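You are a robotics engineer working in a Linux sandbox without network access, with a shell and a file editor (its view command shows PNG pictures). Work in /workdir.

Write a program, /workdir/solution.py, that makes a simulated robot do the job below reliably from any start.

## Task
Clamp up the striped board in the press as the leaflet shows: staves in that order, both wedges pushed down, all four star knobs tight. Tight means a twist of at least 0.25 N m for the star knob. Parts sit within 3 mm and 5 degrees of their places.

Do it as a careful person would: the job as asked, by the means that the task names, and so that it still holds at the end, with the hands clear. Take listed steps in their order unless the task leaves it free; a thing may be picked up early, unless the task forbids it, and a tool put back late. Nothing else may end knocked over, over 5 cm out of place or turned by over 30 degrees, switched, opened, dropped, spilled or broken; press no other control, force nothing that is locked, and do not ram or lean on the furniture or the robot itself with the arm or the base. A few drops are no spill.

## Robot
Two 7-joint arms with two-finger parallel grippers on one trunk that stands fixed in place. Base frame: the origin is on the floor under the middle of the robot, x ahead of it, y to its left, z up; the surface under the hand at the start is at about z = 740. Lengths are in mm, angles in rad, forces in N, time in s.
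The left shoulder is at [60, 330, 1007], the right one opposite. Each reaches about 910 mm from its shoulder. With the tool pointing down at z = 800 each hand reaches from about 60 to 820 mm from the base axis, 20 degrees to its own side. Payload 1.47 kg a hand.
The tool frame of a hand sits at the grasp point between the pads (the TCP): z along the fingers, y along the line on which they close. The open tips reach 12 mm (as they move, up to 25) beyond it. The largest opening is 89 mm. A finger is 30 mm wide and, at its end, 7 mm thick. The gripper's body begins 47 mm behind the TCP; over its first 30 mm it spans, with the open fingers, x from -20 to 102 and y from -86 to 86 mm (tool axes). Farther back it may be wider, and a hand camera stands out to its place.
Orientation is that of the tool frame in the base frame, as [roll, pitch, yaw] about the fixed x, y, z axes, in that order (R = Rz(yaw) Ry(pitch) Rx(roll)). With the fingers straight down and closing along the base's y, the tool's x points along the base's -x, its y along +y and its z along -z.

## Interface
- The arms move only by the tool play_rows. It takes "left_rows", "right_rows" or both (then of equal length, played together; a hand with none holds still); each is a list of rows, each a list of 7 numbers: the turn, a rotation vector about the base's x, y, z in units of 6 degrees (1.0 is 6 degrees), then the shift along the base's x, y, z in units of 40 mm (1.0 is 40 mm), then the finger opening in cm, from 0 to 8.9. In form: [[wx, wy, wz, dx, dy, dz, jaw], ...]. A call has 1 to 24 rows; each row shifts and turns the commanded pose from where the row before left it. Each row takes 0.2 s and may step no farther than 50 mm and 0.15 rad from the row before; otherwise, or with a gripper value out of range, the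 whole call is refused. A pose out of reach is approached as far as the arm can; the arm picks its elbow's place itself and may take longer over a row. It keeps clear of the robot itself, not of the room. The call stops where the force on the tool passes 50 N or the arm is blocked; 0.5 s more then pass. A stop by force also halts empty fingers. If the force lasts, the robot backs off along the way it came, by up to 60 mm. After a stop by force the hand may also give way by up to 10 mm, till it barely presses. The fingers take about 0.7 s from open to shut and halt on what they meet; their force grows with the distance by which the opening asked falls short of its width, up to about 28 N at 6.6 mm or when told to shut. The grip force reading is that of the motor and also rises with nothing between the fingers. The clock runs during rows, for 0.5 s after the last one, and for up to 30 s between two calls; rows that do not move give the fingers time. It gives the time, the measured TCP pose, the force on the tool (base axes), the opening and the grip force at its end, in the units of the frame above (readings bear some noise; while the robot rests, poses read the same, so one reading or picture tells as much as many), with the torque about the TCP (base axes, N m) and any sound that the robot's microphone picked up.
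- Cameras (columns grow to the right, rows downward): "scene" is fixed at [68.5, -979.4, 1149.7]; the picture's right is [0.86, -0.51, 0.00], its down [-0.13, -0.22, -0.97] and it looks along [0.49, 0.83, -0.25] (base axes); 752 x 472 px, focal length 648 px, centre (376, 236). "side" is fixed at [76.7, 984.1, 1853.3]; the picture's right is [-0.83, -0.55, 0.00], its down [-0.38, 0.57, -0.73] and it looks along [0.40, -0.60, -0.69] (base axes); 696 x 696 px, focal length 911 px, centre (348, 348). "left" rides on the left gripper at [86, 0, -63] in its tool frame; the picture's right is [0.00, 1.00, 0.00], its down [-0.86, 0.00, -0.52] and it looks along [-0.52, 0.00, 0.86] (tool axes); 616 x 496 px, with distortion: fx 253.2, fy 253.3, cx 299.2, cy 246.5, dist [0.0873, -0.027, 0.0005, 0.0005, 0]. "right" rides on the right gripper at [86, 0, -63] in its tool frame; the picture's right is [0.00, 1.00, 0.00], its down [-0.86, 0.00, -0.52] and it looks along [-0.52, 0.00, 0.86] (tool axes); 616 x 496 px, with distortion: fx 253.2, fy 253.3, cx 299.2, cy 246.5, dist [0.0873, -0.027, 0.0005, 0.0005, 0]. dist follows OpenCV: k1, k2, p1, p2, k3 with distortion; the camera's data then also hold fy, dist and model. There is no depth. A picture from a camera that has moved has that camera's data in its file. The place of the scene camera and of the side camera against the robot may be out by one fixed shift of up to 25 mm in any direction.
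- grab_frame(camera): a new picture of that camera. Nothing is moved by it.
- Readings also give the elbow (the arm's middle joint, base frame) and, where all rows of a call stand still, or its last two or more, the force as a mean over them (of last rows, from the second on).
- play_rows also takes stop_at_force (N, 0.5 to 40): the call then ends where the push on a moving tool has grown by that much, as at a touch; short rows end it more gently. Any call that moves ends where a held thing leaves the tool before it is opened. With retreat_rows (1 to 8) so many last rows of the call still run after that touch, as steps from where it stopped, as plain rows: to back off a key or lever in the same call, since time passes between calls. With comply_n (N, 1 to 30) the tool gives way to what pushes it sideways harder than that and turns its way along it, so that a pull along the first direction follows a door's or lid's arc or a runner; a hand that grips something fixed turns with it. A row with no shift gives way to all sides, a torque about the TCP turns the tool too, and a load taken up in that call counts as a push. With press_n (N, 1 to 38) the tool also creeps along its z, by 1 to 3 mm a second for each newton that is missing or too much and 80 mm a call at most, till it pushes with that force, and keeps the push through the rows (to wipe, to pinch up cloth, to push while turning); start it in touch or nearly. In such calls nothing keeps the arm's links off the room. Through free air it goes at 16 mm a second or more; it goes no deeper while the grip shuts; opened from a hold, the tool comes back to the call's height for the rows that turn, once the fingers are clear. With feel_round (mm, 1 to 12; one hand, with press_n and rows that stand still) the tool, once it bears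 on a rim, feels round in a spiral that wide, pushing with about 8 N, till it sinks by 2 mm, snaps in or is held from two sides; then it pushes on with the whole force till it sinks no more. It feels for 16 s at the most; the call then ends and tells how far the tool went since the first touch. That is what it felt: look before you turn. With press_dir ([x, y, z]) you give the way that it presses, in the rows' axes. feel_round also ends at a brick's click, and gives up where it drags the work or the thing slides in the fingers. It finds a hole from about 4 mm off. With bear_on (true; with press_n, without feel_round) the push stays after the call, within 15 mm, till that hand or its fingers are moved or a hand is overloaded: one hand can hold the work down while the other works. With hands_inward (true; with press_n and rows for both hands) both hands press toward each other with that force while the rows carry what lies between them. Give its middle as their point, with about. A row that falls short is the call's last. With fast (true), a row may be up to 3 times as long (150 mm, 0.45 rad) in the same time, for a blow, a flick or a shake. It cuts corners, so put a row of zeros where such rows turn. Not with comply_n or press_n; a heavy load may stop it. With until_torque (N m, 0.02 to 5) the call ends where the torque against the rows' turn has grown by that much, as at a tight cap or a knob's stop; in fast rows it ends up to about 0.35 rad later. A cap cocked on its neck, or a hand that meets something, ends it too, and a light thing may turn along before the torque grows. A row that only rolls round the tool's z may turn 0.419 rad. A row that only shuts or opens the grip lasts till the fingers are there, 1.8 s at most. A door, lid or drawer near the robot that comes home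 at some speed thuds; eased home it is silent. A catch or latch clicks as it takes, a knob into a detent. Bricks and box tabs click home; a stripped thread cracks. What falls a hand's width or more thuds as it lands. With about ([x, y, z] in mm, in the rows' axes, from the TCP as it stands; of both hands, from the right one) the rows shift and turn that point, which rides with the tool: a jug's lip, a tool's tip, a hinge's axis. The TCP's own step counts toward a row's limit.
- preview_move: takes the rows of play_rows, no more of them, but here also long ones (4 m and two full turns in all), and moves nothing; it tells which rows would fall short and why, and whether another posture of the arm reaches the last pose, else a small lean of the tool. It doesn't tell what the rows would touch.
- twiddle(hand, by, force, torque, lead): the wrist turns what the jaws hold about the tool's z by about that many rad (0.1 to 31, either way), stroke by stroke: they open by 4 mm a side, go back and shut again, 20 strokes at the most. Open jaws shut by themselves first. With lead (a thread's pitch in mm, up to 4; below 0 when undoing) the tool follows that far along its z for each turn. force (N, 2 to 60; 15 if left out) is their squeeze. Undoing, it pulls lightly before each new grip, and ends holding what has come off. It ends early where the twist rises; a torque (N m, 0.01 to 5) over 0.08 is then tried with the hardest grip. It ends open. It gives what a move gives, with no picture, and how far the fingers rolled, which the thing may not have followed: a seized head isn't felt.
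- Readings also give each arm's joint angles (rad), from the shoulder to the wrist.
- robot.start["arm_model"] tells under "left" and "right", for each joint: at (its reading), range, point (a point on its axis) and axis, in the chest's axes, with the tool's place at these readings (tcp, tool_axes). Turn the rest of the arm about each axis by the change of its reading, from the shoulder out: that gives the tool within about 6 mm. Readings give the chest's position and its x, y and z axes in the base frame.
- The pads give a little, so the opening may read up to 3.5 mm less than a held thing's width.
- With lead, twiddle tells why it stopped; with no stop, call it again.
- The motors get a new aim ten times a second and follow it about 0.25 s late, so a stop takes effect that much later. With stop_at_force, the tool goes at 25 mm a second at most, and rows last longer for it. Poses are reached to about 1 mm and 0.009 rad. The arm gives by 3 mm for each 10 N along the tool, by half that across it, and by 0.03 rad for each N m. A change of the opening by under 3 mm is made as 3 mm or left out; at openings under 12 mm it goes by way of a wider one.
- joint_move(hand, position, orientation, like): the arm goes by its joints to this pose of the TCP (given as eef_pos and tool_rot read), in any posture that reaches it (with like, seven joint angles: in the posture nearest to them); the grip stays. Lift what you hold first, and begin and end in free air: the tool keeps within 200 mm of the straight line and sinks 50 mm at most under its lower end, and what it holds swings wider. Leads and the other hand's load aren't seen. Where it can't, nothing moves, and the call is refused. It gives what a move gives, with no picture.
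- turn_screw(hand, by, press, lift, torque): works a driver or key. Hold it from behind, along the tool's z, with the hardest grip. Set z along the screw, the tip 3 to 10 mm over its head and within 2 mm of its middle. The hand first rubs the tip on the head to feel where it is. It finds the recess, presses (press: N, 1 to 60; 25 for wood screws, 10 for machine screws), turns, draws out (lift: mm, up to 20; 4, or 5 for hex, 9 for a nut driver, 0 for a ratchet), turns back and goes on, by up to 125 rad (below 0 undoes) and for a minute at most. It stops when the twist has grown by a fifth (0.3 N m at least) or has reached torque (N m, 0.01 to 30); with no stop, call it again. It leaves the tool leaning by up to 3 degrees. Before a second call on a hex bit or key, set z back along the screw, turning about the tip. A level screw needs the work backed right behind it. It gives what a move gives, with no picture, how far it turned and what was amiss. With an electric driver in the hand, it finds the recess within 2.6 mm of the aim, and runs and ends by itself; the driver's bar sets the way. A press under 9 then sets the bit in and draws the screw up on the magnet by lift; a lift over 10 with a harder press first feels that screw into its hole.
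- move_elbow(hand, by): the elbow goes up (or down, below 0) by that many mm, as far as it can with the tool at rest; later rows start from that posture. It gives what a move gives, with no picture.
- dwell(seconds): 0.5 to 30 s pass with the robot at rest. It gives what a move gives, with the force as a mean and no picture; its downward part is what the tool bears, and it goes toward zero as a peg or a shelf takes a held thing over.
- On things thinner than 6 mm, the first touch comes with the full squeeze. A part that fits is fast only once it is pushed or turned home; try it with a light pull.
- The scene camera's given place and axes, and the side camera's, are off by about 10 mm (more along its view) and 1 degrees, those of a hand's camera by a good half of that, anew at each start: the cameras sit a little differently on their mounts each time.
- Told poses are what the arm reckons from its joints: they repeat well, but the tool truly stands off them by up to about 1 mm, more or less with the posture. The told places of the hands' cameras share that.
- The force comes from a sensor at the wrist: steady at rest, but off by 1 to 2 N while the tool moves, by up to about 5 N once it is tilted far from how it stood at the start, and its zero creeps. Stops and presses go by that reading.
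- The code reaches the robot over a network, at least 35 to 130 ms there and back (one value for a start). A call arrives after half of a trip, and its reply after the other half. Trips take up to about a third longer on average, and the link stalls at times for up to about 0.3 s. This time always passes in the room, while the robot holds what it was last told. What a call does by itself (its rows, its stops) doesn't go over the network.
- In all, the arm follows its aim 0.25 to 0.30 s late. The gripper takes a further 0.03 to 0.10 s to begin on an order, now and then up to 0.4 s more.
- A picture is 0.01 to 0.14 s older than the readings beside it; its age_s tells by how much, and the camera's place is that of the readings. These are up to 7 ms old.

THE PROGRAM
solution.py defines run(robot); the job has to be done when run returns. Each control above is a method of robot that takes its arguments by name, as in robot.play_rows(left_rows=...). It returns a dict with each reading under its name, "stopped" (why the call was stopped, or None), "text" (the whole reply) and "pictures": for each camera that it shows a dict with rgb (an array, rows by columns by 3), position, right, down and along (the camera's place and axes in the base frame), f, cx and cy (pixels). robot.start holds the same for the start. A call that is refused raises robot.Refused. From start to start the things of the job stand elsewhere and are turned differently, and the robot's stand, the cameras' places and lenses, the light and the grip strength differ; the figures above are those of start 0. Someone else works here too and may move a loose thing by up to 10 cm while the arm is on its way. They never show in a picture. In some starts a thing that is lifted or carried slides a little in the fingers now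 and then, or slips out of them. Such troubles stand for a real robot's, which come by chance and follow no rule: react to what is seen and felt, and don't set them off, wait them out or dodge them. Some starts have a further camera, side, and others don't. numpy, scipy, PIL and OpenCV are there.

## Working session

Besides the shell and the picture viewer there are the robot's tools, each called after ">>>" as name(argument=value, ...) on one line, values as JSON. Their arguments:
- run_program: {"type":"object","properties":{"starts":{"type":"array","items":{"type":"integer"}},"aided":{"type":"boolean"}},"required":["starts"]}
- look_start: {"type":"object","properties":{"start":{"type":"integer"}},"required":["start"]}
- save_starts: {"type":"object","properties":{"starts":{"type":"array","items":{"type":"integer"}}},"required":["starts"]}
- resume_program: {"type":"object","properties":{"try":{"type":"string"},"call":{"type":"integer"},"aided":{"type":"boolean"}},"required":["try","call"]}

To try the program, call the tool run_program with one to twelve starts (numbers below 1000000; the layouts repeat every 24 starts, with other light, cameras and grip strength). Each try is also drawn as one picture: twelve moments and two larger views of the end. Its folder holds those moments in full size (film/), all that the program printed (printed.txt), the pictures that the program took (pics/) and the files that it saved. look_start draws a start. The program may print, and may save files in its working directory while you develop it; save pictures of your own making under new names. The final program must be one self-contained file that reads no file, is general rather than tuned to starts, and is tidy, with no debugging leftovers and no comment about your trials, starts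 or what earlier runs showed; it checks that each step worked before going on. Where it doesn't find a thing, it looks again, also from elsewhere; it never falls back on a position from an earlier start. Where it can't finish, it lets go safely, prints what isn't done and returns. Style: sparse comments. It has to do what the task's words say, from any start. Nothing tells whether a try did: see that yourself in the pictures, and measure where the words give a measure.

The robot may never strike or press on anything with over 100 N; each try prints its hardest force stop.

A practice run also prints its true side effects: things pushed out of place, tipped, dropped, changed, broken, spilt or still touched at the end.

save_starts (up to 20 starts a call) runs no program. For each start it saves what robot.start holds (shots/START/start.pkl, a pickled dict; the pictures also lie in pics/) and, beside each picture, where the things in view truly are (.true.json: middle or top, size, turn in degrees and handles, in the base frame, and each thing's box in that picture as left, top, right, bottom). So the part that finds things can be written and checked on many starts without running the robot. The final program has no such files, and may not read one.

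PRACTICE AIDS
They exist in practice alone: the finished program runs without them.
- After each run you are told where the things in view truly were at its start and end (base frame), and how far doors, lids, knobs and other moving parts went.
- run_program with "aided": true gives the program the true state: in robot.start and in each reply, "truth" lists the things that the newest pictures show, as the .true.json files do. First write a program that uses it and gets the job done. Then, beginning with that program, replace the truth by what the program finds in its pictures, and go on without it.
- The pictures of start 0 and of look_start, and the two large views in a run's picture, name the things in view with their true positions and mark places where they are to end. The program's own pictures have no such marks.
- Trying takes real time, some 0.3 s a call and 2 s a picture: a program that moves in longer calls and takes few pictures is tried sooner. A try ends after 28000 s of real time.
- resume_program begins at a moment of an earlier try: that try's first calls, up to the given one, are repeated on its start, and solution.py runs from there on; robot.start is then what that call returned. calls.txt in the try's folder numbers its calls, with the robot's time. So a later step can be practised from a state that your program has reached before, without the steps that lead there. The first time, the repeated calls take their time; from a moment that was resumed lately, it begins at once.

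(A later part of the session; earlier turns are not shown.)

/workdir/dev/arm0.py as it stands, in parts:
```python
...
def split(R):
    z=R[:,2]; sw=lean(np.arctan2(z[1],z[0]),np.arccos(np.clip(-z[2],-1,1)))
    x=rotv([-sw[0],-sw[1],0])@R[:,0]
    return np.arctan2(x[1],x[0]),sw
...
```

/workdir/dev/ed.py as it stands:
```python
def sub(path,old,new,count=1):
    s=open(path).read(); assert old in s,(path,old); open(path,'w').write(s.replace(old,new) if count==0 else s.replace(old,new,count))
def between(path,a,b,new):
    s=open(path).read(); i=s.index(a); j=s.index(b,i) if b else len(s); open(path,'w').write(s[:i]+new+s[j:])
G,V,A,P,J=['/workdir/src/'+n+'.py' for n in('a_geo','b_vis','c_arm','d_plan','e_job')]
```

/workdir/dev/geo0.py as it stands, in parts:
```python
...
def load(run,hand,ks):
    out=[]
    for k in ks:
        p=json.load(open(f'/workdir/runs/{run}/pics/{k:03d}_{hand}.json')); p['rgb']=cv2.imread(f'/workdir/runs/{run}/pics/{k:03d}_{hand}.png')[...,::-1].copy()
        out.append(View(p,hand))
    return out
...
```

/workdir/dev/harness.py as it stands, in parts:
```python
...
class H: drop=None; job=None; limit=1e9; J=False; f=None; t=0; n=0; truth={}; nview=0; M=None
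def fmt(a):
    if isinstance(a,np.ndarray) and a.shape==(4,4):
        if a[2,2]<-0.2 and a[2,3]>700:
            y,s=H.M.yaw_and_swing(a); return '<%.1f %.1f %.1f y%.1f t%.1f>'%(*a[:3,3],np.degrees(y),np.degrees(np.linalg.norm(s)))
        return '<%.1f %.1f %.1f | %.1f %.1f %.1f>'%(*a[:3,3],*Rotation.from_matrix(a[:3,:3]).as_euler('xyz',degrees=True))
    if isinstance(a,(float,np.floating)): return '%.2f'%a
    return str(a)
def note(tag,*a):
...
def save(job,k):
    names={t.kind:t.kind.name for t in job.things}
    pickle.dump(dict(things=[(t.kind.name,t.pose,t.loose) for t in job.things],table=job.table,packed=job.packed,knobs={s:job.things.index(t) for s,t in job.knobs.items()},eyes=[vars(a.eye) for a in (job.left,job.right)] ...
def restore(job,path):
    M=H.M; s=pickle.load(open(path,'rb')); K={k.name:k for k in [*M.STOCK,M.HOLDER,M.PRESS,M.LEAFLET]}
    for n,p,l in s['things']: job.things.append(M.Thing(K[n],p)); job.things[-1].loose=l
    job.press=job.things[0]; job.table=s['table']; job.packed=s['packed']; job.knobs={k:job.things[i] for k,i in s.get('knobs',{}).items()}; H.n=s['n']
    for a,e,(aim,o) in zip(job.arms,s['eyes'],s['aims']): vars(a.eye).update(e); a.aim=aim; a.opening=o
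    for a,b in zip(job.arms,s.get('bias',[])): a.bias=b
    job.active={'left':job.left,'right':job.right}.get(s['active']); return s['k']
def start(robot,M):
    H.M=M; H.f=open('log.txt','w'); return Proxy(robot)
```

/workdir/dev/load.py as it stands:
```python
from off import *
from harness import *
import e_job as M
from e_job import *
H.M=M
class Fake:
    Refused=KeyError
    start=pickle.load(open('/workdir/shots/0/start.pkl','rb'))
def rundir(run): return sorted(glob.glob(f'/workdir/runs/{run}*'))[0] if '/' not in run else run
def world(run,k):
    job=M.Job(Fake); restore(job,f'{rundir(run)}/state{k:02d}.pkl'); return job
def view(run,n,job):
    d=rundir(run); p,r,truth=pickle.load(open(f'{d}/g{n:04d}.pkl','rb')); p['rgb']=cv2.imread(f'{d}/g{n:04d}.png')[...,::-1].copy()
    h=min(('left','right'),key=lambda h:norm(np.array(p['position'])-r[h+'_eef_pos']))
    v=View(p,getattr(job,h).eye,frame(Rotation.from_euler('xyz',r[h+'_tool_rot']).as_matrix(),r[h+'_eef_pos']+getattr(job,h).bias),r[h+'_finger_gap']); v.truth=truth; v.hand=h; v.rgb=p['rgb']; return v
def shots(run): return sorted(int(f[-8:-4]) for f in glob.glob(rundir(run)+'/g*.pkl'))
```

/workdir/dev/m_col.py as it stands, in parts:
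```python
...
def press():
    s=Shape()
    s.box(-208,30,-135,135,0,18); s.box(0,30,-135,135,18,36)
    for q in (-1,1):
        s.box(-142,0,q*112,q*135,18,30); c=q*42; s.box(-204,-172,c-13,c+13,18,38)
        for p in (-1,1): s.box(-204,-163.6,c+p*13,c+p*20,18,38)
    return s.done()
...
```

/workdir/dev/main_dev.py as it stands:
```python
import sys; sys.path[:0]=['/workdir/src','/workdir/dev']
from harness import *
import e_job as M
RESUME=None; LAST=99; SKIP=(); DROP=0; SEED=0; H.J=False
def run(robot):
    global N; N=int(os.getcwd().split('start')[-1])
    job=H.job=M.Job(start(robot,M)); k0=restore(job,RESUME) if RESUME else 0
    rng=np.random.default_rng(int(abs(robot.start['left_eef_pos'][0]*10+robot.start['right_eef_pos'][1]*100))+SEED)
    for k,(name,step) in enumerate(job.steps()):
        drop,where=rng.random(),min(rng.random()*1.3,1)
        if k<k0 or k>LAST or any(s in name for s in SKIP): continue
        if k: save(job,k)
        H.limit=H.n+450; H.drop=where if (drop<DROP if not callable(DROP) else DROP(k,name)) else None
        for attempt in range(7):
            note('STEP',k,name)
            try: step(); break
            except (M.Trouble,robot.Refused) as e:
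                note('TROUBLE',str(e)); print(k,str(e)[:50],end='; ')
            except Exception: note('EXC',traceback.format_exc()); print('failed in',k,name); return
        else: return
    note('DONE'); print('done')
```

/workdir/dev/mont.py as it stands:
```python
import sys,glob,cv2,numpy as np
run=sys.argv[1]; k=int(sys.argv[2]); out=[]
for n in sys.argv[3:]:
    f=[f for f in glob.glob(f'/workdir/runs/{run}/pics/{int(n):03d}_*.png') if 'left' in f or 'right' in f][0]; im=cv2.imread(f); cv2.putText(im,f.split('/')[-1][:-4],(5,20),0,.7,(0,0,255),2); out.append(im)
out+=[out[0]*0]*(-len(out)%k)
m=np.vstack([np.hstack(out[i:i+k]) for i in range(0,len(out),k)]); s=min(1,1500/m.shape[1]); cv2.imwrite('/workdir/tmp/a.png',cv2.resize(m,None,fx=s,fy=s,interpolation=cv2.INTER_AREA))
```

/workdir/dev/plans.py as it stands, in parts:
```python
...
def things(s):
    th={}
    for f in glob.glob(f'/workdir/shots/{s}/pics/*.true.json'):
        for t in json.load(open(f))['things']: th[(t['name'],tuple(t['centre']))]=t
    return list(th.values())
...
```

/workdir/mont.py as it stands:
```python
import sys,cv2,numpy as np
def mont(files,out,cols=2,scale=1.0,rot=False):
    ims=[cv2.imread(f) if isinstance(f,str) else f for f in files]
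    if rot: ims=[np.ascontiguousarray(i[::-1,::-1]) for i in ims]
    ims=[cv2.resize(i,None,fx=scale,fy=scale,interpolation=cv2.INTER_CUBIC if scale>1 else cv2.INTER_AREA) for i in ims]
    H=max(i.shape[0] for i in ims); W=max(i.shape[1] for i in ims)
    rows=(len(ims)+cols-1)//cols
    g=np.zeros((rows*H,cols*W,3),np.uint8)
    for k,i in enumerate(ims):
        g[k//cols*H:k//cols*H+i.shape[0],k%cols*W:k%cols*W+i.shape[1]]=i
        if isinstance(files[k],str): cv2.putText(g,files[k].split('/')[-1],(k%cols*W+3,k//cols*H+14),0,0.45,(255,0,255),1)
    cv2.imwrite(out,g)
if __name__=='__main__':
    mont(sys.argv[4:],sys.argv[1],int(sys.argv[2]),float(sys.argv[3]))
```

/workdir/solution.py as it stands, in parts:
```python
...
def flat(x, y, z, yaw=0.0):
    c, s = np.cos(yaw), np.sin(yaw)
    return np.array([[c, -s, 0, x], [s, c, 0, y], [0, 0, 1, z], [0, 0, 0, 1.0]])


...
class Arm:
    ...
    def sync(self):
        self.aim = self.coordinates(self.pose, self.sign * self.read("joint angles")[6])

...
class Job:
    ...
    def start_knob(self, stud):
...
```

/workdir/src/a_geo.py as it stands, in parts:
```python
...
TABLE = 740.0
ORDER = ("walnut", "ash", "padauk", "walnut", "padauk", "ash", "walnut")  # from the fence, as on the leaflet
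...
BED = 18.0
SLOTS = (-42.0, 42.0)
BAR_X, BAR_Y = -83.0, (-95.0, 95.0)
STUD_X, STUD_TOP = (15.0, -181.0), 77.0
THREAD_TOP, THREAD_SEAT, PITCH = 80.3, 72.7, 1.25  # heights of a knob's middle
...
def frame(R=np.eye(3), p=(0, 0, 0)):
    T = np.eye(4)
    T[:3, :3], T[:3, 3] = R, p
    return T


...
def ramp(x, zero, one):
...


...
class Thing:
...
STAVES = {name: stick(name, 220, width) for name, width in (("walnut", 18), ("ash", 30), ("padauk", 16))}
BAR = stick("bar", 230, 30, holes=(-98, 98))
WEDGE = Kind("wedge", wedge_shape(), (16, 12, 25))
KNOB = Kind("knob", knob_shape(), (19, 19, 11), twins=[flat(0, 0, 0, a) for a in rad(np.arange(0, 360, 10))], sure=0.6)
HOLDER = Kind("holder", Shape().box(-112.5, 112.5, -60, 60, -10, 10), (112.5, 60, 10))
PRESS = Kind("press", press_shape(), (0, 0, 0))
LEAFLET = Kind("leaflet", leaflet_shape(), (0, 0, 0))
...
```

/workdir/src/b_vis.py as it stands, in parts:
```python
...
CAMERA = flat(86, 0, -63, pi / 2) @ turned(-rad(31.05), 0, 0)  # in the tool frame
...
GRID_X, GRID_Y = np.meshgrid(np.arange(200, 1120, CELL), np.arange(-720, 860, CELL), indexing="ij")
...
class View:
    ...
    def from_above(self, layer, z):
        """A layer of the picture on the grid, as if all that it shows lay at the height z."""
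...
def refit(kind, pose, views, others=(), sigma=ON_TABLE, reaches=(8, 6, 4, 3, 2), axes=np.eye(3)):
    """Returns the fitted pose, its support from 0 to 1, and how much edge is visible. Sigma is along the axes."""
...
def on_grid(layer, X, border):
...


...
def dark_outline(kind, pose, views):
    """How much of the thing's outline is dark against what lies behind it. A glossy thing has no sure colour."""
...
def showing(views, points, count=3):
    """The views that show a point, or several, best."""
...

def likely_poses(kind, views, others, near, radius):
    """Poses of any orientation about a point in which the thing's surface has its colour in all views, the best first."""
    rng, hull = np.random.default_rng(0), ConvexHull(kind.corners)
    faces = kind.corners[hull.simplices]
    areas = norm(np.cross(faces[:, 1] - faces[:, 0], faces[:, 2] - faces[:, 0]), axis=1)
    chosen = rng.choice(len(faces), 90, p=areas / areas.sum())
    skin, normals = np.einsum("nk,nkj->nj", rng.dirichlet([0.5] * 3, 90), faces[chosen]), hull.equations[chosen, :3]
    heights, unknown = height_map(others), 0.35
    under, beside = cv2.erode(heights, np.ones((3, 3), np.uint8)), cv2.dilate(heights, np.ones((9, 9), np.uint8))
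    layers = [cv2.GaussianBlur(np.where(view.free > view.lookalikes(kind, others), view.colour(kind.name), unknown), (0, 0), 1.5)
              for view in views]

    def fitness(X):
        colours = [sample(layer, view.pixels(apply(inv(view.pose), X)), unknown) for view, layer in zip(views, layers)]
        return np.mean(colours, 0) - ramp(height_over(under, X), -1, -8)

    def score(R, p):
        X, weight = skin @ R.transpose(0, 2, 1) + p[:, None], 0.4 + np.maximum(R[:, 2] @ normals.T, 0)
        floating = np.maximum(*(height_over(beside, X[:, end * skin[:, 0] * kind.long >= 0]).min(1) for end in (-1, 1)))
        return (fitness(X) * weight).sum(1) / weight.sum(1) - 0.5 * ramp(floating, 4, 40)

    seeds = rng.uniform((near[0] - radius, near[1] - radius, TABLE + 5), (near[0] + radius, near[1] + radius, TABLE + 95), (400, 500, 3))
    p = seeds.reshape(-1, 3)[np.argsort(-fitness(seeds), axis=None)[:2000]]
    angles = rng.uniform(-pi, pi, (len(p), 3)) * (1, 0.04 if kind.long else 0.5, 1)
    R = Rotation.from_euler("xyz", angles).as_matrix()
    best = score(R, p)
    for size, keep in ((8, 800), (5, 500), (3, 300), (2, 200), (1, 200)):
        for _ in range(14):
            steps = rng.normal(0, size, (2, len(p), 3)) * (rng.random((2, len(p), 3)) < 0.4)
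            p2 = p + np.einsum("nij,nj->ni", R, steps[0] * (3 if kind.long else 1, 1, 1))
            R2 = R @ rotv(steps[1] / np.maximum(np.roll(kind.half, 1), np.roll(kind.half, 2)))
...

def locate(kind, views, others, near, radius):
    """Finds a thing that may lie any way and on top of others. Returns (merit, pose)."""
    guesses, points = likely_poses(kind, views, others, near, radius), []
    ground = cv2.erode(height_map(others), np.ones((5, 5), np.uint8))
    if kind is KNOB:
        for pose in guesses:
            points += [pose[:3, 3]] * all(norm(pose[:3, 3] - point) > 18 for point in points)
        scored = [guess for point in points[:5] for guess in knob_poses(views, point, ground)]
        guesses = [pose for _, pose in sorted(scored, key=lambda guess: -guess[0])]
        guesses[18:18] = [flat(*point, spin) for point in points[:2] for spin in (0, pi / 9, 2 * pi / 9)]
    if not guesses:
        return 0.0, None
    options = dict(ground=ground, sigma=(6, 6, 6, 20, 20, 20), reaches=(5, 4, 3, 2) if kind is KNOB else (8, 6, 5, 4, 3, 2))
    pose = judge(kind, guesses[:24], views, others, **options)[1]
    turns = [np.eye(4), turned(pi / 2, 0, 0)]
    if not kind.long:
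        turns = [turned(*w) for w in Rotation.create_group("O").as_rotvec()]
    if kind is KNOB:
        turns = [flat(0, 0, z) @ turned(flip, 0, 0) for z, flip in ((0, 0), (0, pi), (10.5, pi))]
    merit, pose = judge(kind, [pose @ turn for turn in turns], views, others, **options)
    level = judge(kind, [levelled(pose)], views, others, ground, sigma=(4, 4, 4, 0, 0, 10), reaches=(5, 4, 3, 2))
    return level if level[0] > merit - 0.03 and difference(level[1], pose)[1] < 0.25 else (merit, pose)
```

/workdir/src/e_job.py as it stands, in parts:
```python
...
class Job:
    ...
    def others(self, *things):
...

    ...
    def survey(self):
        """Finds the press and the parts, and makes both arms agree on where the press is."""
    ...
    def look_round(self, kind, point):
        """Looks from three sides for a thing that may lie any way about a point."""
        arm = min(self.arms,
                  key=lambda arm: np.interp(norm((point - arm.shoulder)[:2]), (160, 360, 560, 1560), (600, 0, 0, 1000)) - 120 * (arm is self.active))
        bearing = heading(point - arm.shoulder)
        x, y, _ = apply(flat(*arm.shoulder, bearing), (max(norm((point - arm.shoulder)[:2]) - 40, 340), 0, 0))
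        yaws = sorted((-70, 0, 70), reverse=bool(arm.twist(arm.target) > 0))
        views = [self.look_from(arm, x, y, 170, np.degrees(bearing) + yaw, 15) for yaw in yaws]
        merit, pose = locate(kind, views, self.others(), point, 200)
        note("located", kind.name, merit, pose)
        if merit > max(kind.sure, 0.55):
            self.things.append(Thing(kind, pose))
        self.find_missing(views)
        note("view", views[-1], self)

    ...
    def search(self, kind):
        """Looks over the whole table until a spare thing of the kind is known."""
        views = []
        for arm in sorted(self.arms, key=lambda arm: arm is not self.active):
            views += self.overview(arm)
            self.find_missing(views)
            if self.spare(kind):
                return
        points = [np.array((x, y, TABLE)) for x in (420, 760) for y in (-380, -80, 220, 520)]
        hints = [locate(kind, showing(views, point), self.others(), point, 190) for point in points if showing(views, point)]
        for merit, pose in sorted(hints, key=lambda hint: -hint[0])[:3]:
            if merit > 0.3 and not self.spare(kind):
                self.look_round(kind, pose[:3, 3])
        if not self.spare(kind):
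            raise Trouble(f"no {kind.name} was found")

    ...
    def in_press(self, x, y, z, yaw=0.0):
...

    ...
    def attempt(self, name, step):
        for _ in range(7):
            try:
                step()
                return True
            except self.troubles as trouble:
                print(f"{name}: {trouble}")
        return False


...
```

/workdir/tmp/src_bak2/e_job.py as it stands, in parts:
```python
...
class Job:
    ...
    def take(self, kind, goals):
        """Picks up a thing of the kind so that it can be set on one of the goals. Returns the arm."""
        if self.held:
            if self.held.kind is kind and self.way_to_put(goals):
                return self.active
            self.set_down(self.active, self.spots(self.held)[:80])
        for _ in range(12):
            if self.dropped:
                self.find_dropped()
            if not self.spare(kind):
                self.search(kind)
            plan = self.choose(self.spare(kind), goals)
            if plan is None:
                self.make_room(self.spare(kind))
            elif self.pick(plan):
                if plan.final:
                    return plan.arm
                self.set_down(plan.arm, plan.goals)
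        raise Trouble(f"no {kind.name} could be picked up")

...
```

View /workdir/tmp/a.png

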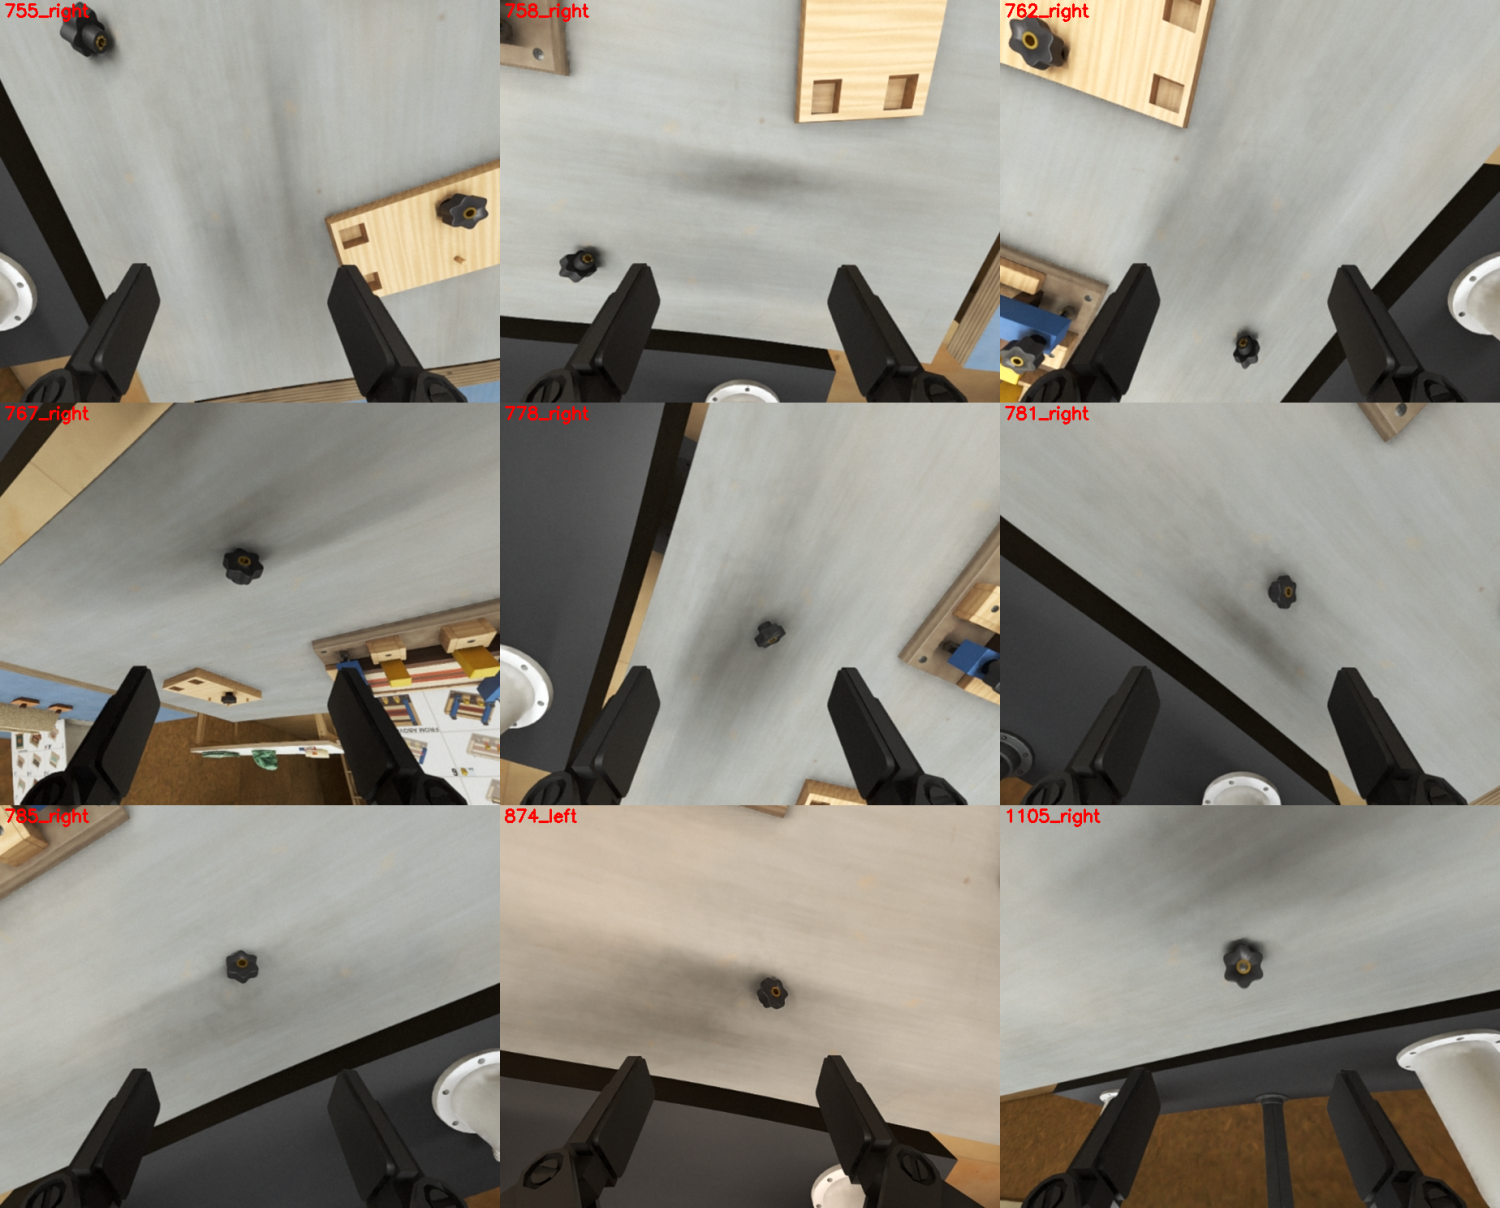

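```bash
cd /workdir; cat runs/035_start337/pics/778_right.json; echo; cat dev/t_survey.py | head -40; ls runs/035_start337/pics/*.png | sed 's/.*\///' | sort -n | head -24 | tr '\n' ' '; cat dev/off.py | head -30
```

```text
{"position": [283.0, -35.4, 993.2], "right": [0.9203, 0.3913, -0.0016], "down": [0.3763, -0.884, 0.2774], "along": [0.1071, -0.2558, -0.9608], "f": 253.2, "cx": 299.2, "cy": 246.5, "fy": 253.3, "dist": [0.0873, -0.027, 0.0005, 0.0005, 0], "model": "radial", "age_s": 0.037}
from load import *
H.f=None; cv2.setNumThreads(1)
part=int(sys.argv[1]); errs=[]
dirs=[d for d in sorted(glob.glob('/workdir/runs/0[123]*')) if int(d.split('/')[-1][:3])>=19 and os.path.exists(d+'/state01.pkl')]
for d in dirs[part::2]:
    job=world(d,1); n1=pickle.load(open(d+'/state01.pkl','rb'))['n']
    ns=[n for n in shots(d) if n<=n1]
    if len(ns)!=10: continue
    views=[view(d,n,job) for n in ns]; truth={tuple(t['centre']):t for v in views for t in v.truth}
    if not truth: continue
    job.things=[t for t in job.things if t.kind in (PRESS,LEAFLET)]; job.find_missing(views); out=[]
    for k in STOCK:
        if job.missing(k): out.append('%s missing %d'%(k.name,job.missing(k)))
        for t in job.spare(k):
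            e=min([norm(t.at-c) for c,x in truth.items() if k.name in x['name']],default=999); errs.append(e)
            if e>4: out.append('%s err %.0f'%(k.name,e))
    if out: print(d[-12:],*out,flush=True)
print(len(errs),np.percentile(errs,[50,90,99]))
000_left.png 000_right.png 000_scene.png 000_side.png 005_left.png 009_left.png 012_left.png 016_left.png 020_left.png 028_right.png 032_right.png 036_right.png 040_right.png 044_right.png 053_left.png 069_left.png 087_left.png 092_left.png 101_left.png 104_left.png 108_left.png 111_left.png 124_left.png 143_left.png import sys,glob,pickle,re,time,json; sys.path[:0]=['/workdir/src','/workdir']
from b_vis import *
import b_vis
from mont import mont
np.set_printoptions(precision=2,suppress=True,linewidth=200)
def survey(run):
    m=pickle.load(open(f'/workdir/runs/{run}/meta.pkl','rb')); f=sorted(p for p in glob.glob(f'/workdir/runs/{run}/pics/*.png') if '/000_' not in p)
    eyes={'left':Eye(),'right':Eye()}; V=[]; th={}
    for e,p in zip(m,f):
        e['pic']['rgb']=cv2.imread(p)[...,::-1].copy(); h=e['hand']; v=View(e['pic'],eyes[h],frame(Rotation.from_euler('xyz',e['r'][h+'_tool_rot']).as_matrix(),e['r'][h+'_eef_pos']),e['r'][h+'_finger_gap']); v.hand=h; v.rgb=e['pic']['rgb']
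        v.rep=frame(Rotation.from_euler('xyz',e['r'][h+'_tool_rot']).as_matrix(),e['r'][h+'_eef_pos']); V.append(v)
        for t in e['truth'] or []: th[(t['name'],tuple(t['centre']))]=t
    return V,list(th.values())
def draw(view,things,scale=2,others=()):
    rgb=getattr(view,'rgb',None); rgb=view.image.astype(np.uint8) if rgb is None else rgb
    im=rgb[...,::-1].copy(); im[view.free==0]=im[view.free==0]*0.6+np.array([0,60,0])
    im=cv2.resize(im,None,fx=scale,fy=scale,interpolation=cv2.INTER_CUBIC)
    for t in things:
        X,uv,tan,w=edge_points(t.kind.shape,view,inv(view.pose)@t.pose,[o for o in things if o is not t])
        for p in uv: cv2.circle(im,(int(round(((p[0]+.5)*scale-.5)*16)),int(round(((p[1]+.5)*scale-.5)*16))),12,(255,0,255),-1,cv2.LINE_AA,4)
    return im
def xyz(T): return np.r_[T[:3,3],np.degrees(logv(T[:3,:3]))]
```

```bash
cd /workdir; cat > dev/replay.py <<'EOF'
from load import *
def pics(run): return sorted(int(f.split('/')[-1].split('_')[0]) for f in glob.glob(f'/workdir/runs/{run}/pics/*.png') if '/000_' not in f)
def rview(run,n,job,gap=88.8):
    f=glob.glob(f'/workdir/runs/{run}/pics/{n:03d}_*.png')[0]; p=json.load(open(f[:-4]+'.json')); p['rgb']=cv2.imread(f)[...,::-1].copy()
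    arm=job.left if 'left' in f.split('/')[-1] else job.right
    R=Rotation.from_matrix(np.array([p['right'],p['down'],p['along']]).T).as_matrix()
    v=View(p,arm.eye,frame(p=arm.bias)@frame(R,p['position'])@inv(CAMERA),gap); v.rgb=p['rgb']; return v
def surveyed(run):
    cache=f'/workdir/runs/{run}/state01.pkl'; job=M.Job(Fake)
    if not os.path.exists(cache):
        it=iter(pics(run)); job.look_from=lambda *a,**k: rview(run,next(it),job); job.survey()
        cwd=os.getcwd(); os.chdir(f'/workdir/runs/{run}'); save(job,1); os.chdir(cwd); job=M.Job(Fake)
    restore(job,cache); return job
def finished_world(job,knobs):
    job.things=[t for t in job.things if t.kind in (PRESS,LEAFLET,HOLDER)]; x=0
    def add(k,p): t=Thing(k,p); t.loose=False; job.things.append(t)
    for n in ORDER: w=2*STAVES[n].half[1]; add(STAVES[n],job.in_press(-x-w/2,0,BED+11,pi/2)); x+=w
    for s in SLOTS: add(WEDGE,job.in_press(-x-16,s,BED+25))
    for y in BAR_Y: add(BAR,job.in_press(BAR_X,y,BED+33))
    for x,y in knobs: add(KNOB,job.in_press(STUD_X[x],BAR_Y[y],THREAD_SEAT))
EOF
cat > dev/t_337.py <<'EOF'
from replay import *
run='035_start337'; job=surveyed(run); H.f=sys.stdout
print(fmt(job.press.pose),[fmt(inv(CAMERA)@a.eye.mount) for a in job.arms])
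finished_world(job,[(0,0),(1,0),(1,1)])
for ns,pt in (((755,758,762),(450,-280,800)),((778,781,785),(330,-90,755)),((874,878,881),(330,-120,755)),((927,930,933),(330,-120,755)),((976,979,982),(330,-120,755)),((1075,1078,1081),(330,-120,755)),((884,887,890),(560,130,755)),((1095,1098,1101),(560,130,755))):
    vs=[rview(run,n,job) for n in ns]; t=time.time()
    m,p=locate(KNOB,vs,job.others(),np.array(pt,float),200); print(ns,'%.2f'%m,fmt(p),'up %.2f'%p[2,2] if p is not None else '', '%.1fs'%(time.time()-t), 'sup %.2f dark %.2f'%(refit(KNOB,p,vs,job.others(),sigma=(.1,)*6,reaches=(2,))[1],dark_outline(KNOB,p,vs)) if p is not None else '')
EOF
cd dev; timeout 500 python t_337.py
```

```text
<730.3 50.1 740.0 | 0.0 0.0 -0.1> ['<3.0 -0.5 -4.2 | 0.5 0.7 0.2>', '<-0.7 -6.9 0.2 | -0.3 0.0 -0.4>']
(755, 758, 762) 0.88 <312.3 -91.8 757.5 | 89.0 75.1 -134.8> up 0.00 5.6s sup 0.93 dark 0.79
(778, 781, 785) 0.00 <123.8 -258.5 755.4 | 25.0 36.2 -91.5> up 0.73 15.8s sup 0.09 dark 0.17
(874, 878, 881) 0.00 <164.4 -140.6 752.6 y66.4 t16.3> up -0.96 15.6s sup 0.03 dark 0.01
(927, 930, 933) 0.00 <162.9 -148.5 752.3 | 0.0 44.1 7.7> up 0.72 12.4s sup 0.07 dark 0.01
(976, 979, 982) 0.00 <134.0 -266.8 755.8 | 25.0 36.2 -91.5> up 0.73 15.7s sup 0.06 dark 0.15
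(1075, 1078, 1081) 0.21 <116.8 -248.2 775.5 y-96.0 t36.0> up -0.81 15.9s sup 0.30 dark 0.05
(884, 887, 890) 0.00 <569.6 199.4 756.8 y63.4 t77.2> up -0.22 7.5s sup 0.13 dark 0.11
(1095, 1098, 1101) 0.00 <571.2 198.9 758.5 | 86.6 90.0 0.0> up -0.00 7.9s sup 0.13 dark 0.06
```

```bash
cd /workdir; python - <<'EOF'
import json,glob,numpy as np
fs=sorted(glob.glob('runs/035_start336/pics/*.json'),key=lambda f:int(f.split('/')[-1].split('_')[0]))
for f in fs:
    d=json.load(open(f))
    if int(f.split('/')[-1].split('_')[0])>640: print(f.split('/')[-1][:-5],np.round(d['position']).astype(int),end=' | ')
EOF
grep -v -e play_rows -e grab_frame -e move_elbow runs/035_start336/calls.txt; cd dev; python - <<'EOF'
from replay import *
job=surveyed('035_start337'); t=job.table; print(GRID_X[t].min(),GRID_X[t].max(),GRID_Y[t].min(),GRID_Y[t].max())
job=surveyed('035_start336'); t=job.table; print(GRID_X[t].min(),GRID_X[t].max(),GRID_Y[t].min(),GRID_Y[t].max())
v=rview('035_start337',778,surveyed('035_start337')); m=v.from_above(v.image[...,1].copy(),TABLE); j=np.argmin(abs(GRID_Y[0]+60)); print([(GRID_X[i,0],int(m[i,j])) for i in range(0,30,3)])
EOF
```

```text
641_right [752   4 927] | 649_right [752   5 936] | 656_left [ 389 -329  929] | 668_left [757 196 921] | 676_left [757 195 930] | 681_right [ 724 -388  947] | 692_right [484  58 923] | 702_right [484  60 946] | 742_right [561 -81 943] | 746_right [ 750 -192  976] | 757_right [782  46 951] | 765_right [780  47 980] | 768_right [700  52 998] | 771_right [770  16 998] | 774_right [755 -59 998] | 779_left [654   0 933] | 792_left [412 -60 930] | 805_left [491  -2 993] | 808_left [479 -78 992] | 811_left [403 -92 993] | 816_right [594 -57 910] | 827_right [379  55 930] | 839_right [ 718 -225  976] | 849_right [781  45 950] | 857_right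 [780  46 974] | 1059_right [ 732 -339  960] | 1073_right [ 457 -181  993] | 1076_right [ 466 -104  993] | 1079_right [396 -70 994] | 1083_right [352 -64 898] | 1094_right [ 381 -120  993] | 1098_right [ 447 -160  992] | 1101_right [ 433 -235  992] | 1104_right [426 -46 897] | 1114_right [ 387 -124  992] | 1117_right [ 452 -164  992] | 1120_right [ 436 -239  991] | 1125_left [ 397 -107  944] | 1147_left [429 547 993] | 1150_left [424 623 994] | 1153_left [351 646 994] | 1156_left [238 634 896] | 1174_left [418  67 894] | 1187_left [435  26 993] | 1190_left [420 -49 993] | 1193_left [343 -61 993] | 1196_left [ 302 -107  895] | 1207_left [410 -58 931] | 1219_left [492  -2 994] | 1223_left [479 -79 994] | 1226_left [403 -93 994] | 1231_right [591 -56 904] | 1243_right [384 127 930] | 1256_left [375  -5 929] | 1269_left [535 282 922] | 1276_left [533 282 946] | 1319_left [490 132 942] | 1322_left [441  73 935] | 1333_left [815 235 930] | 1339_left [816 236 953] | 1080 1708.3 s joint_move
1118 1790.9 s joint_move
1185 1924.8 s joint_move
247.5 1060.0 -580.0 680.0
247.5 1055.0 -527.5 730.0
[(np.float64(200.0), 124), (np.float64(207.5), 181), (np.float64(215.0), 180), (np.float64(222.5), 186), (np.float64(230.0), 190), (np.float64(237.5), 191), (np.float64(245.0), 184), (np.float64(252.5), 182), (np.float64(260.0), 178), (np.float64(267.5), 167)]
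```

```bash
cd /workdir; python dev/mont.py 035_start336 4 757 765 771 779 1073 1083 1098 1104 1117 1125 1150 1156 1174 1190 1196 1207
```

```text
(no output)
```

View /workdir/tmp/a.png

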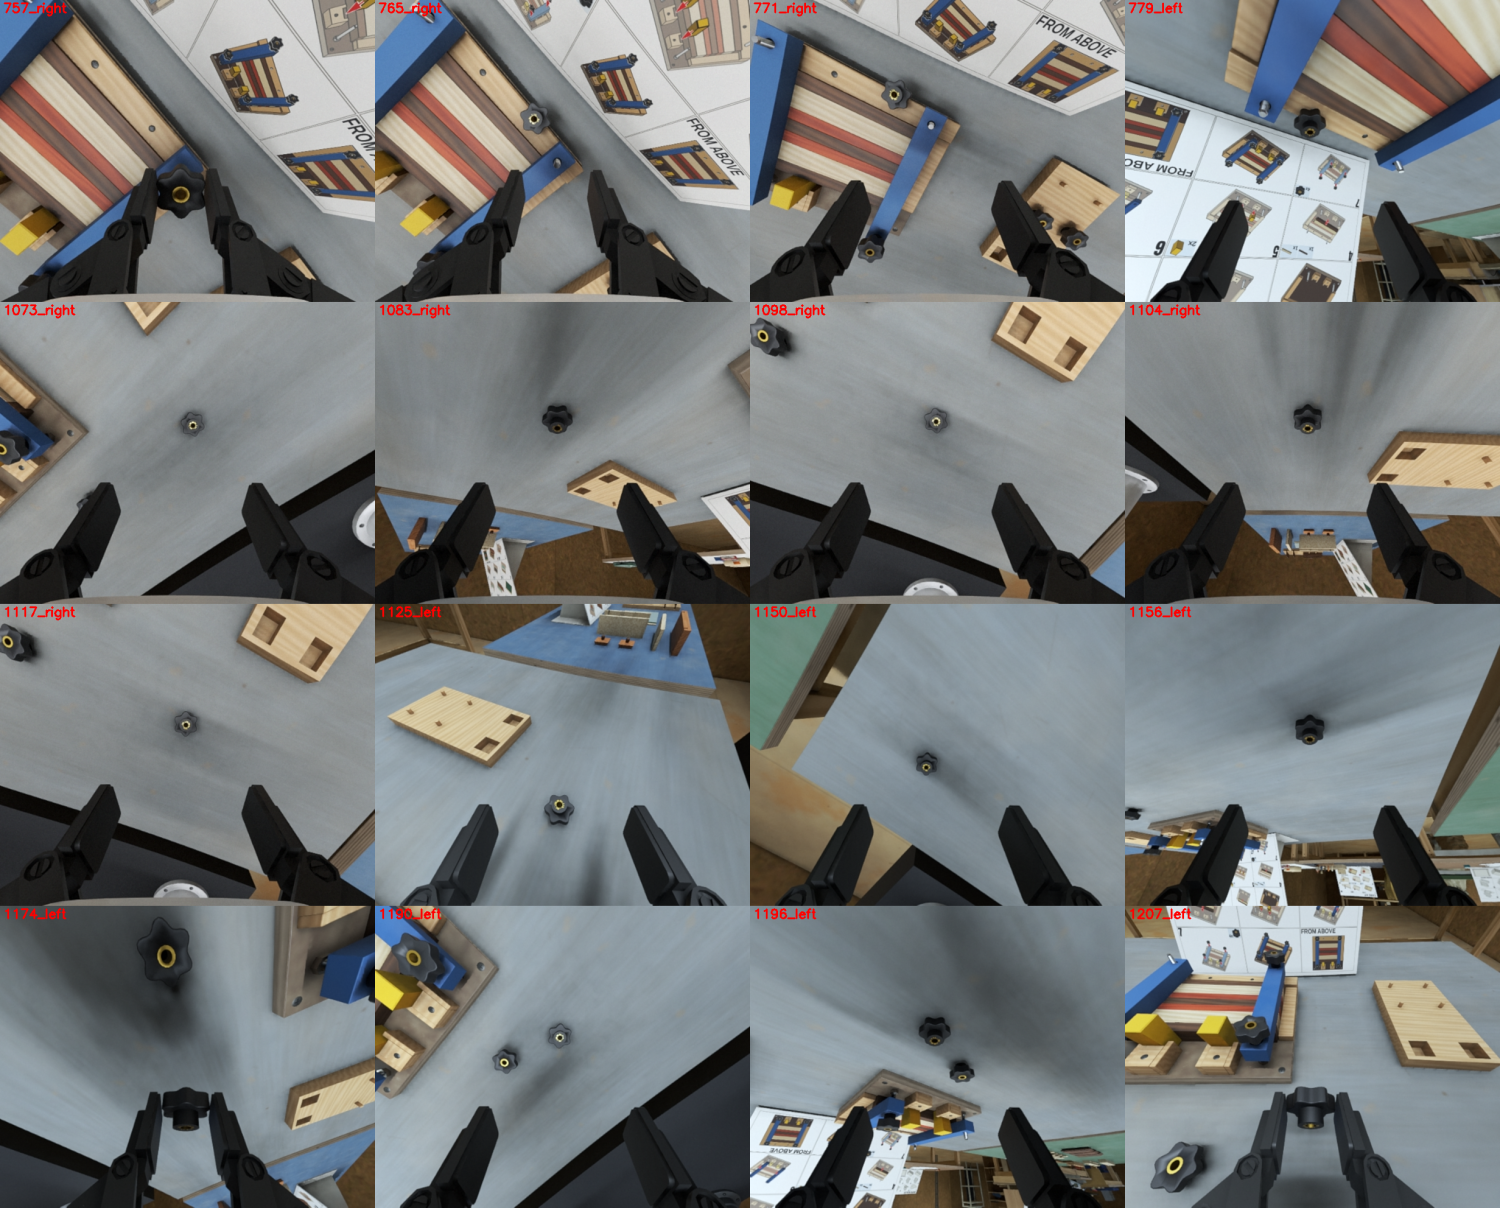

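```bash
cd /workdir; cat > dev/e28.py <<'EOF'
from ed import *
sub(V,'def likely_poses(kind, views, others, near, radius):','def likely_poses(kind, views, others, table, near, radius):')
sub(V,'''    under, beside = cv2.erode(heights, np.ones((3, 3), np.uint8)), cv2.dilate(heights, np.ones((9, 9), np.uint8))
''','''    under, beside = cv2.erode(heights, np.ones((3, 3), np.uint8)), cv2.dilate(heights, np.ones((9, 9), np.uint8))
    beyond = 1 - cv2.dilate(np.float32(table), np.ones((33, 33), np.uint8))
''')
sub(V,'''        return (fitness(X) * weight).sum(1) / weight.sum(1) - 0.5 * ramp(floating, 4, 40)
''','''        return (fitness(X) * weight).sum(1) / weight.sum(1) - 0.5 * ramp(floating, 4, 40) - on_grid(beyond, p, 1)
''')
sub(V,'np.argsort(-fitness(seeds), axis=None)[:2000]','np.argsort(on_grid(beyond, seeds, 1) - fitness(seeds), axis=None)[:2000]')
sub(V,'''def locate(kind, views, others, near, radius):
    """Finds a thing that may lie any way and on top of others. Returns (merit, pose)."""
    guesses, points = likely_poses(kind, views, others, near, radius), []''','''def locate(kind, views, others, table, near, radius):
    """Finds a thing that may lie any way on the table or on top of others. Returns (merit, pose)."""
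    guesses, points = likely_poses(kind, views, others, table, near, radius), []''')
sub(J,'locate(kind, views, self.others(), point, 200)','locate(kind, views, self.others(), self.table, point, 200)')
sub(J,'locate(kind, showing(views, point), self.others(), point, 190)','locate(kind, showing(views, point), self.others(), self.table, point, 190)')
sub(J,'        for _ in range(7):\n            try:\n                step()','        for _ in range(12):\n            try:\n                step()')
EOF
cd dev; python e28.py; sed -i 's/locate(KNOB,vs,job.others(),/locate(KNOB,vs,job.others(),job.table,/' t_337.py; sed -i 's/range(7)/range(12)/' main_dev.py; timeout 500 python t_337.py; grep -l "locate(" *.py; cat ../dev/probe_tight.py | head -20
```

```text
<730.3 50.1 740.0 | 0.0 0.0 -0.1> ['<3.0 -0.5 -4.2 | 0.5 0.7 0.2>', '<-0.7 -6.9 0.2 | -0.3 0.0 -0.4>']
(755, 758, 762) 0.88 <312.3 -91.8 757.5 | 89.0 75.1 -134.8> up 0.00 5.2s sup 0.93 dark 0.79
(778, 781, 785) 0.86 <350.6 -117.2 753.1 | 6.4 43.9 -20.2> up 0.72 5.2s sup 0.87 dark 0.84
(874, 878, 881) 0.87 <350.3 -117.1 754.0 | 7.5 43.2 -20.1> up 0.72 10.8s sup 0.90 dark 0.82
(927, 930, 933) 0.86 <350.2 -117.1 754.0 | 7.1 43.1 -20.2> up 0.72 7.8s sup 0.89 dark 0.81
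(976, 979, 982) 0.84 <350.6 -116.7 753.9 | 8.7 46.2 -18.7> up 0.68 7.2s sup 0.83 dark 0.84
(1075, 1078, 1081) 0.83 <350.5 -116.8 753.9 | 7.8 45.7 -19.1> up 0.69 6.8s sup 0.83 dark 0.83
(884, 887, 890) 0.00 <569.6 199.4 756.8 y63.4 t77.2> up -0.22 6.8s sup 0.13 dark 0.11
(1095, 1098, 1101) 0.00 <571.2 198.9 758.5 | 86.6 90.0 0.0> up -0.00 7.2s sup 0.13 dark 0.06
e10.py
e11.py
e28.py
e3.py
e4.py
e9.py
t_337.py
t_loc.py
import sys; sys.path[:0]=['/workdir/src','/workdir/dev']
from harness import *
import e_job as M
from e_job import *
import plans
def run(robot):
    N=int(os.getcwd().split('start')[-1].split('_')[0])%24
    s0=pickle.load(open('/workdir/shots/0/start.pkl','rb'))
    p=start(robot,M); p.start={**s0,**robot.start}
    job=H.job=M.Job(p); px=780 if N==14 else 730; py=plans.PY[N]
    job.press=Thing(PRESS,flat(px,py,TABLE)); job.things=[job.press,Thing(LEAFLET,flat(px+85,py,TABLE))]
    for y in BAR_Y: job.things.append(Thing(BAR,job.in_press(BAR_X,y,BED+33)))
    wedges=[Thing(WEDGE,job.in_press(-162,s,44)) for s in SLOTS]; job.things+=wedges
    knobs=[Thing(KNOB,job.in_press(x,y,THREAD_SEAT)) for y in BAR_Y for x in STUD_X[::-1]]; job.things+=knobs
    for knob in knobs:
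        arm,tool,span=job.arc(knob); job.use(arm); job.travel(arm,raised(tool,40),50); job.descend(arm,tool)
        zero,yaw=arm.read('wrist_torque')[2],arm.coordinates(arm.pose,arm.twist(arm.pose))[3]; arm.grip(0); out=[]
        for i in range(14):
            arm.go(swung(arm.target,knob.at,-0.02),pause=1)
            t=arm.read('wrist_torque')[2]-zero
```

```bash
cd /workdir; cat > dev/res336.py <<'EOF'
import sys; sys.path[:0]=['/workdir/src','/workdir/dev']
from replay import *
H.J=True; H.f=None
def run(robot):
    old=surveyed('035_start336'); finished_world(old,[(0,0),(1,0)])
    p=start(robot,M); p.start={**Fake.start,**robot.start}
    job=H.job=M.Job(p); job.things,job.press,job.table,job.packed=old.things,old.press,old.table,146.
    for a,b in zip(job.arms,old.arms): a.eye,a.bias=b.eye,b.bias; a.sync()
    job.active=job.right; job.lost=[Thing(KNOB,flat(400,-150,760))]; H.n=1072
    save(job,20)
    for attempt in range(4):
        try: job.start_knob((STUD_X[1],BAR_Y[1])); break
        except (M.Trouble,robot.Refused) as e: note('TROUBLE',str(e)); print(e)
EOF
cp dev/res336.py solution.py; sed -n 1066,1074p runs/035_start336/calls.txt
```

```text
1066 1682.5 s play_rows
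1067 1683.3 s play_rows
1068 1685.3 s play_rows
1069 1687.1 s play_rows
1070 1688.3 s play_rows
1071 1689.3 s play_rows
1072 1690.3 s move_elbow
1073 1692.4 s play_rows
1074 1693.2 s play_rows
```

>>> resume_program(try="035_start336", call=1072, aided=true)

```text
start 336: the program ran to its end; ended at 1794 s after 58 calls; force stops 0; side effects: none; picture: runs/036_start336/film.png
truly, at the start (base frame, mm): walnut stave middle [709.0, 430.0, 751.0], turned -97.0 degrees; ash stave middle [863.0, 462.0, 751.0], turned 91.0 degrees; padauk stave middle [546.0, 384.0, 751.0], turned -95.0 degrees; walnut stave middle [659.0, 419.0, 751.0], turned -89.0 degrees; padauk stave middle [400.0, 230.0, 751.0], turned 128.0 degrees; ash stave middle [607.0, 395.0, 751.0], turned 92.0 degrees; walnut stave middle [641.0, -76.0, 751.0], turned 7.0 degrees; yellow wedge middle [738.0, -370.0, 765.0], turned 172.0 degrees; blue clamping bar middle [393.0, -9.0, 751.0], turned 59.0 degrees; yellow wedge middle [676.0, -412.0, 765.0], turned 103.0 degrees; blue clamping bar middle [379.0, -221.0, 751.0], turned 5.0 degrees; star knob middle [677.0, -230.0, 771.0], turned -93.0 degrees; star knob middle [673.0, -300.0, 771.0], turned -93.0 degrees; star knob middle [747.0, -233.0, 771.0], turned -93.0 degrees; star knob middle [743.0, -303.0, 771.0], turned -93.0 degrees; knob holder middle [663.0, -264.0, 755.0], turned -93.0 degrees
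truly, at the end (base frame, mm): walnut stave middle [721.0, 100.0, 769.0], turned -90.0 degrees; ash stave middle [617.0, 100.0, 769.0], turned 90.0 degrees; padauk stave middle [674.0, 100.0, 769.0], turned -90.0 degrees; walnut stave middle [657.0, 100.0, 769.0], turned -90.0 degrees; padauk stave middle [640.0, 100.0, 769.0], turned 90.0 degrees; ash stave middle [697.0, 100.0, 769.0], turned 90.0 degrees; walnut stave middle [593.0, 100.0, 769.0], turned -90.0 degrees; yellow wedge middle [568.0, 59.0, 783.0], turned -90.0 degrees; blue clamping bar middle [648.0, 5.0, 791.0], turned -90.0 degrees; yellow wedge middle [568.0, 143.0, 783.0], turned -90.0 degrees; blue clamping bar middle [648.0, 194.0, 791.0], turned 90.0 degrees; star knob middle [745.0, 5.0, 813.0], turned -99.0 degrees; star knob middle [428.0, -177.0, 758.0], turned -106.0 degrees; star knob middle [549.0, 195.0, 820.0], turned 88.0 degrees; star knob middle [549.0, 5.0, 813.0], turned 83.0 degrees; cell cover middle [440.0, -810.0, 751.0], turned -90.0 degrees
```

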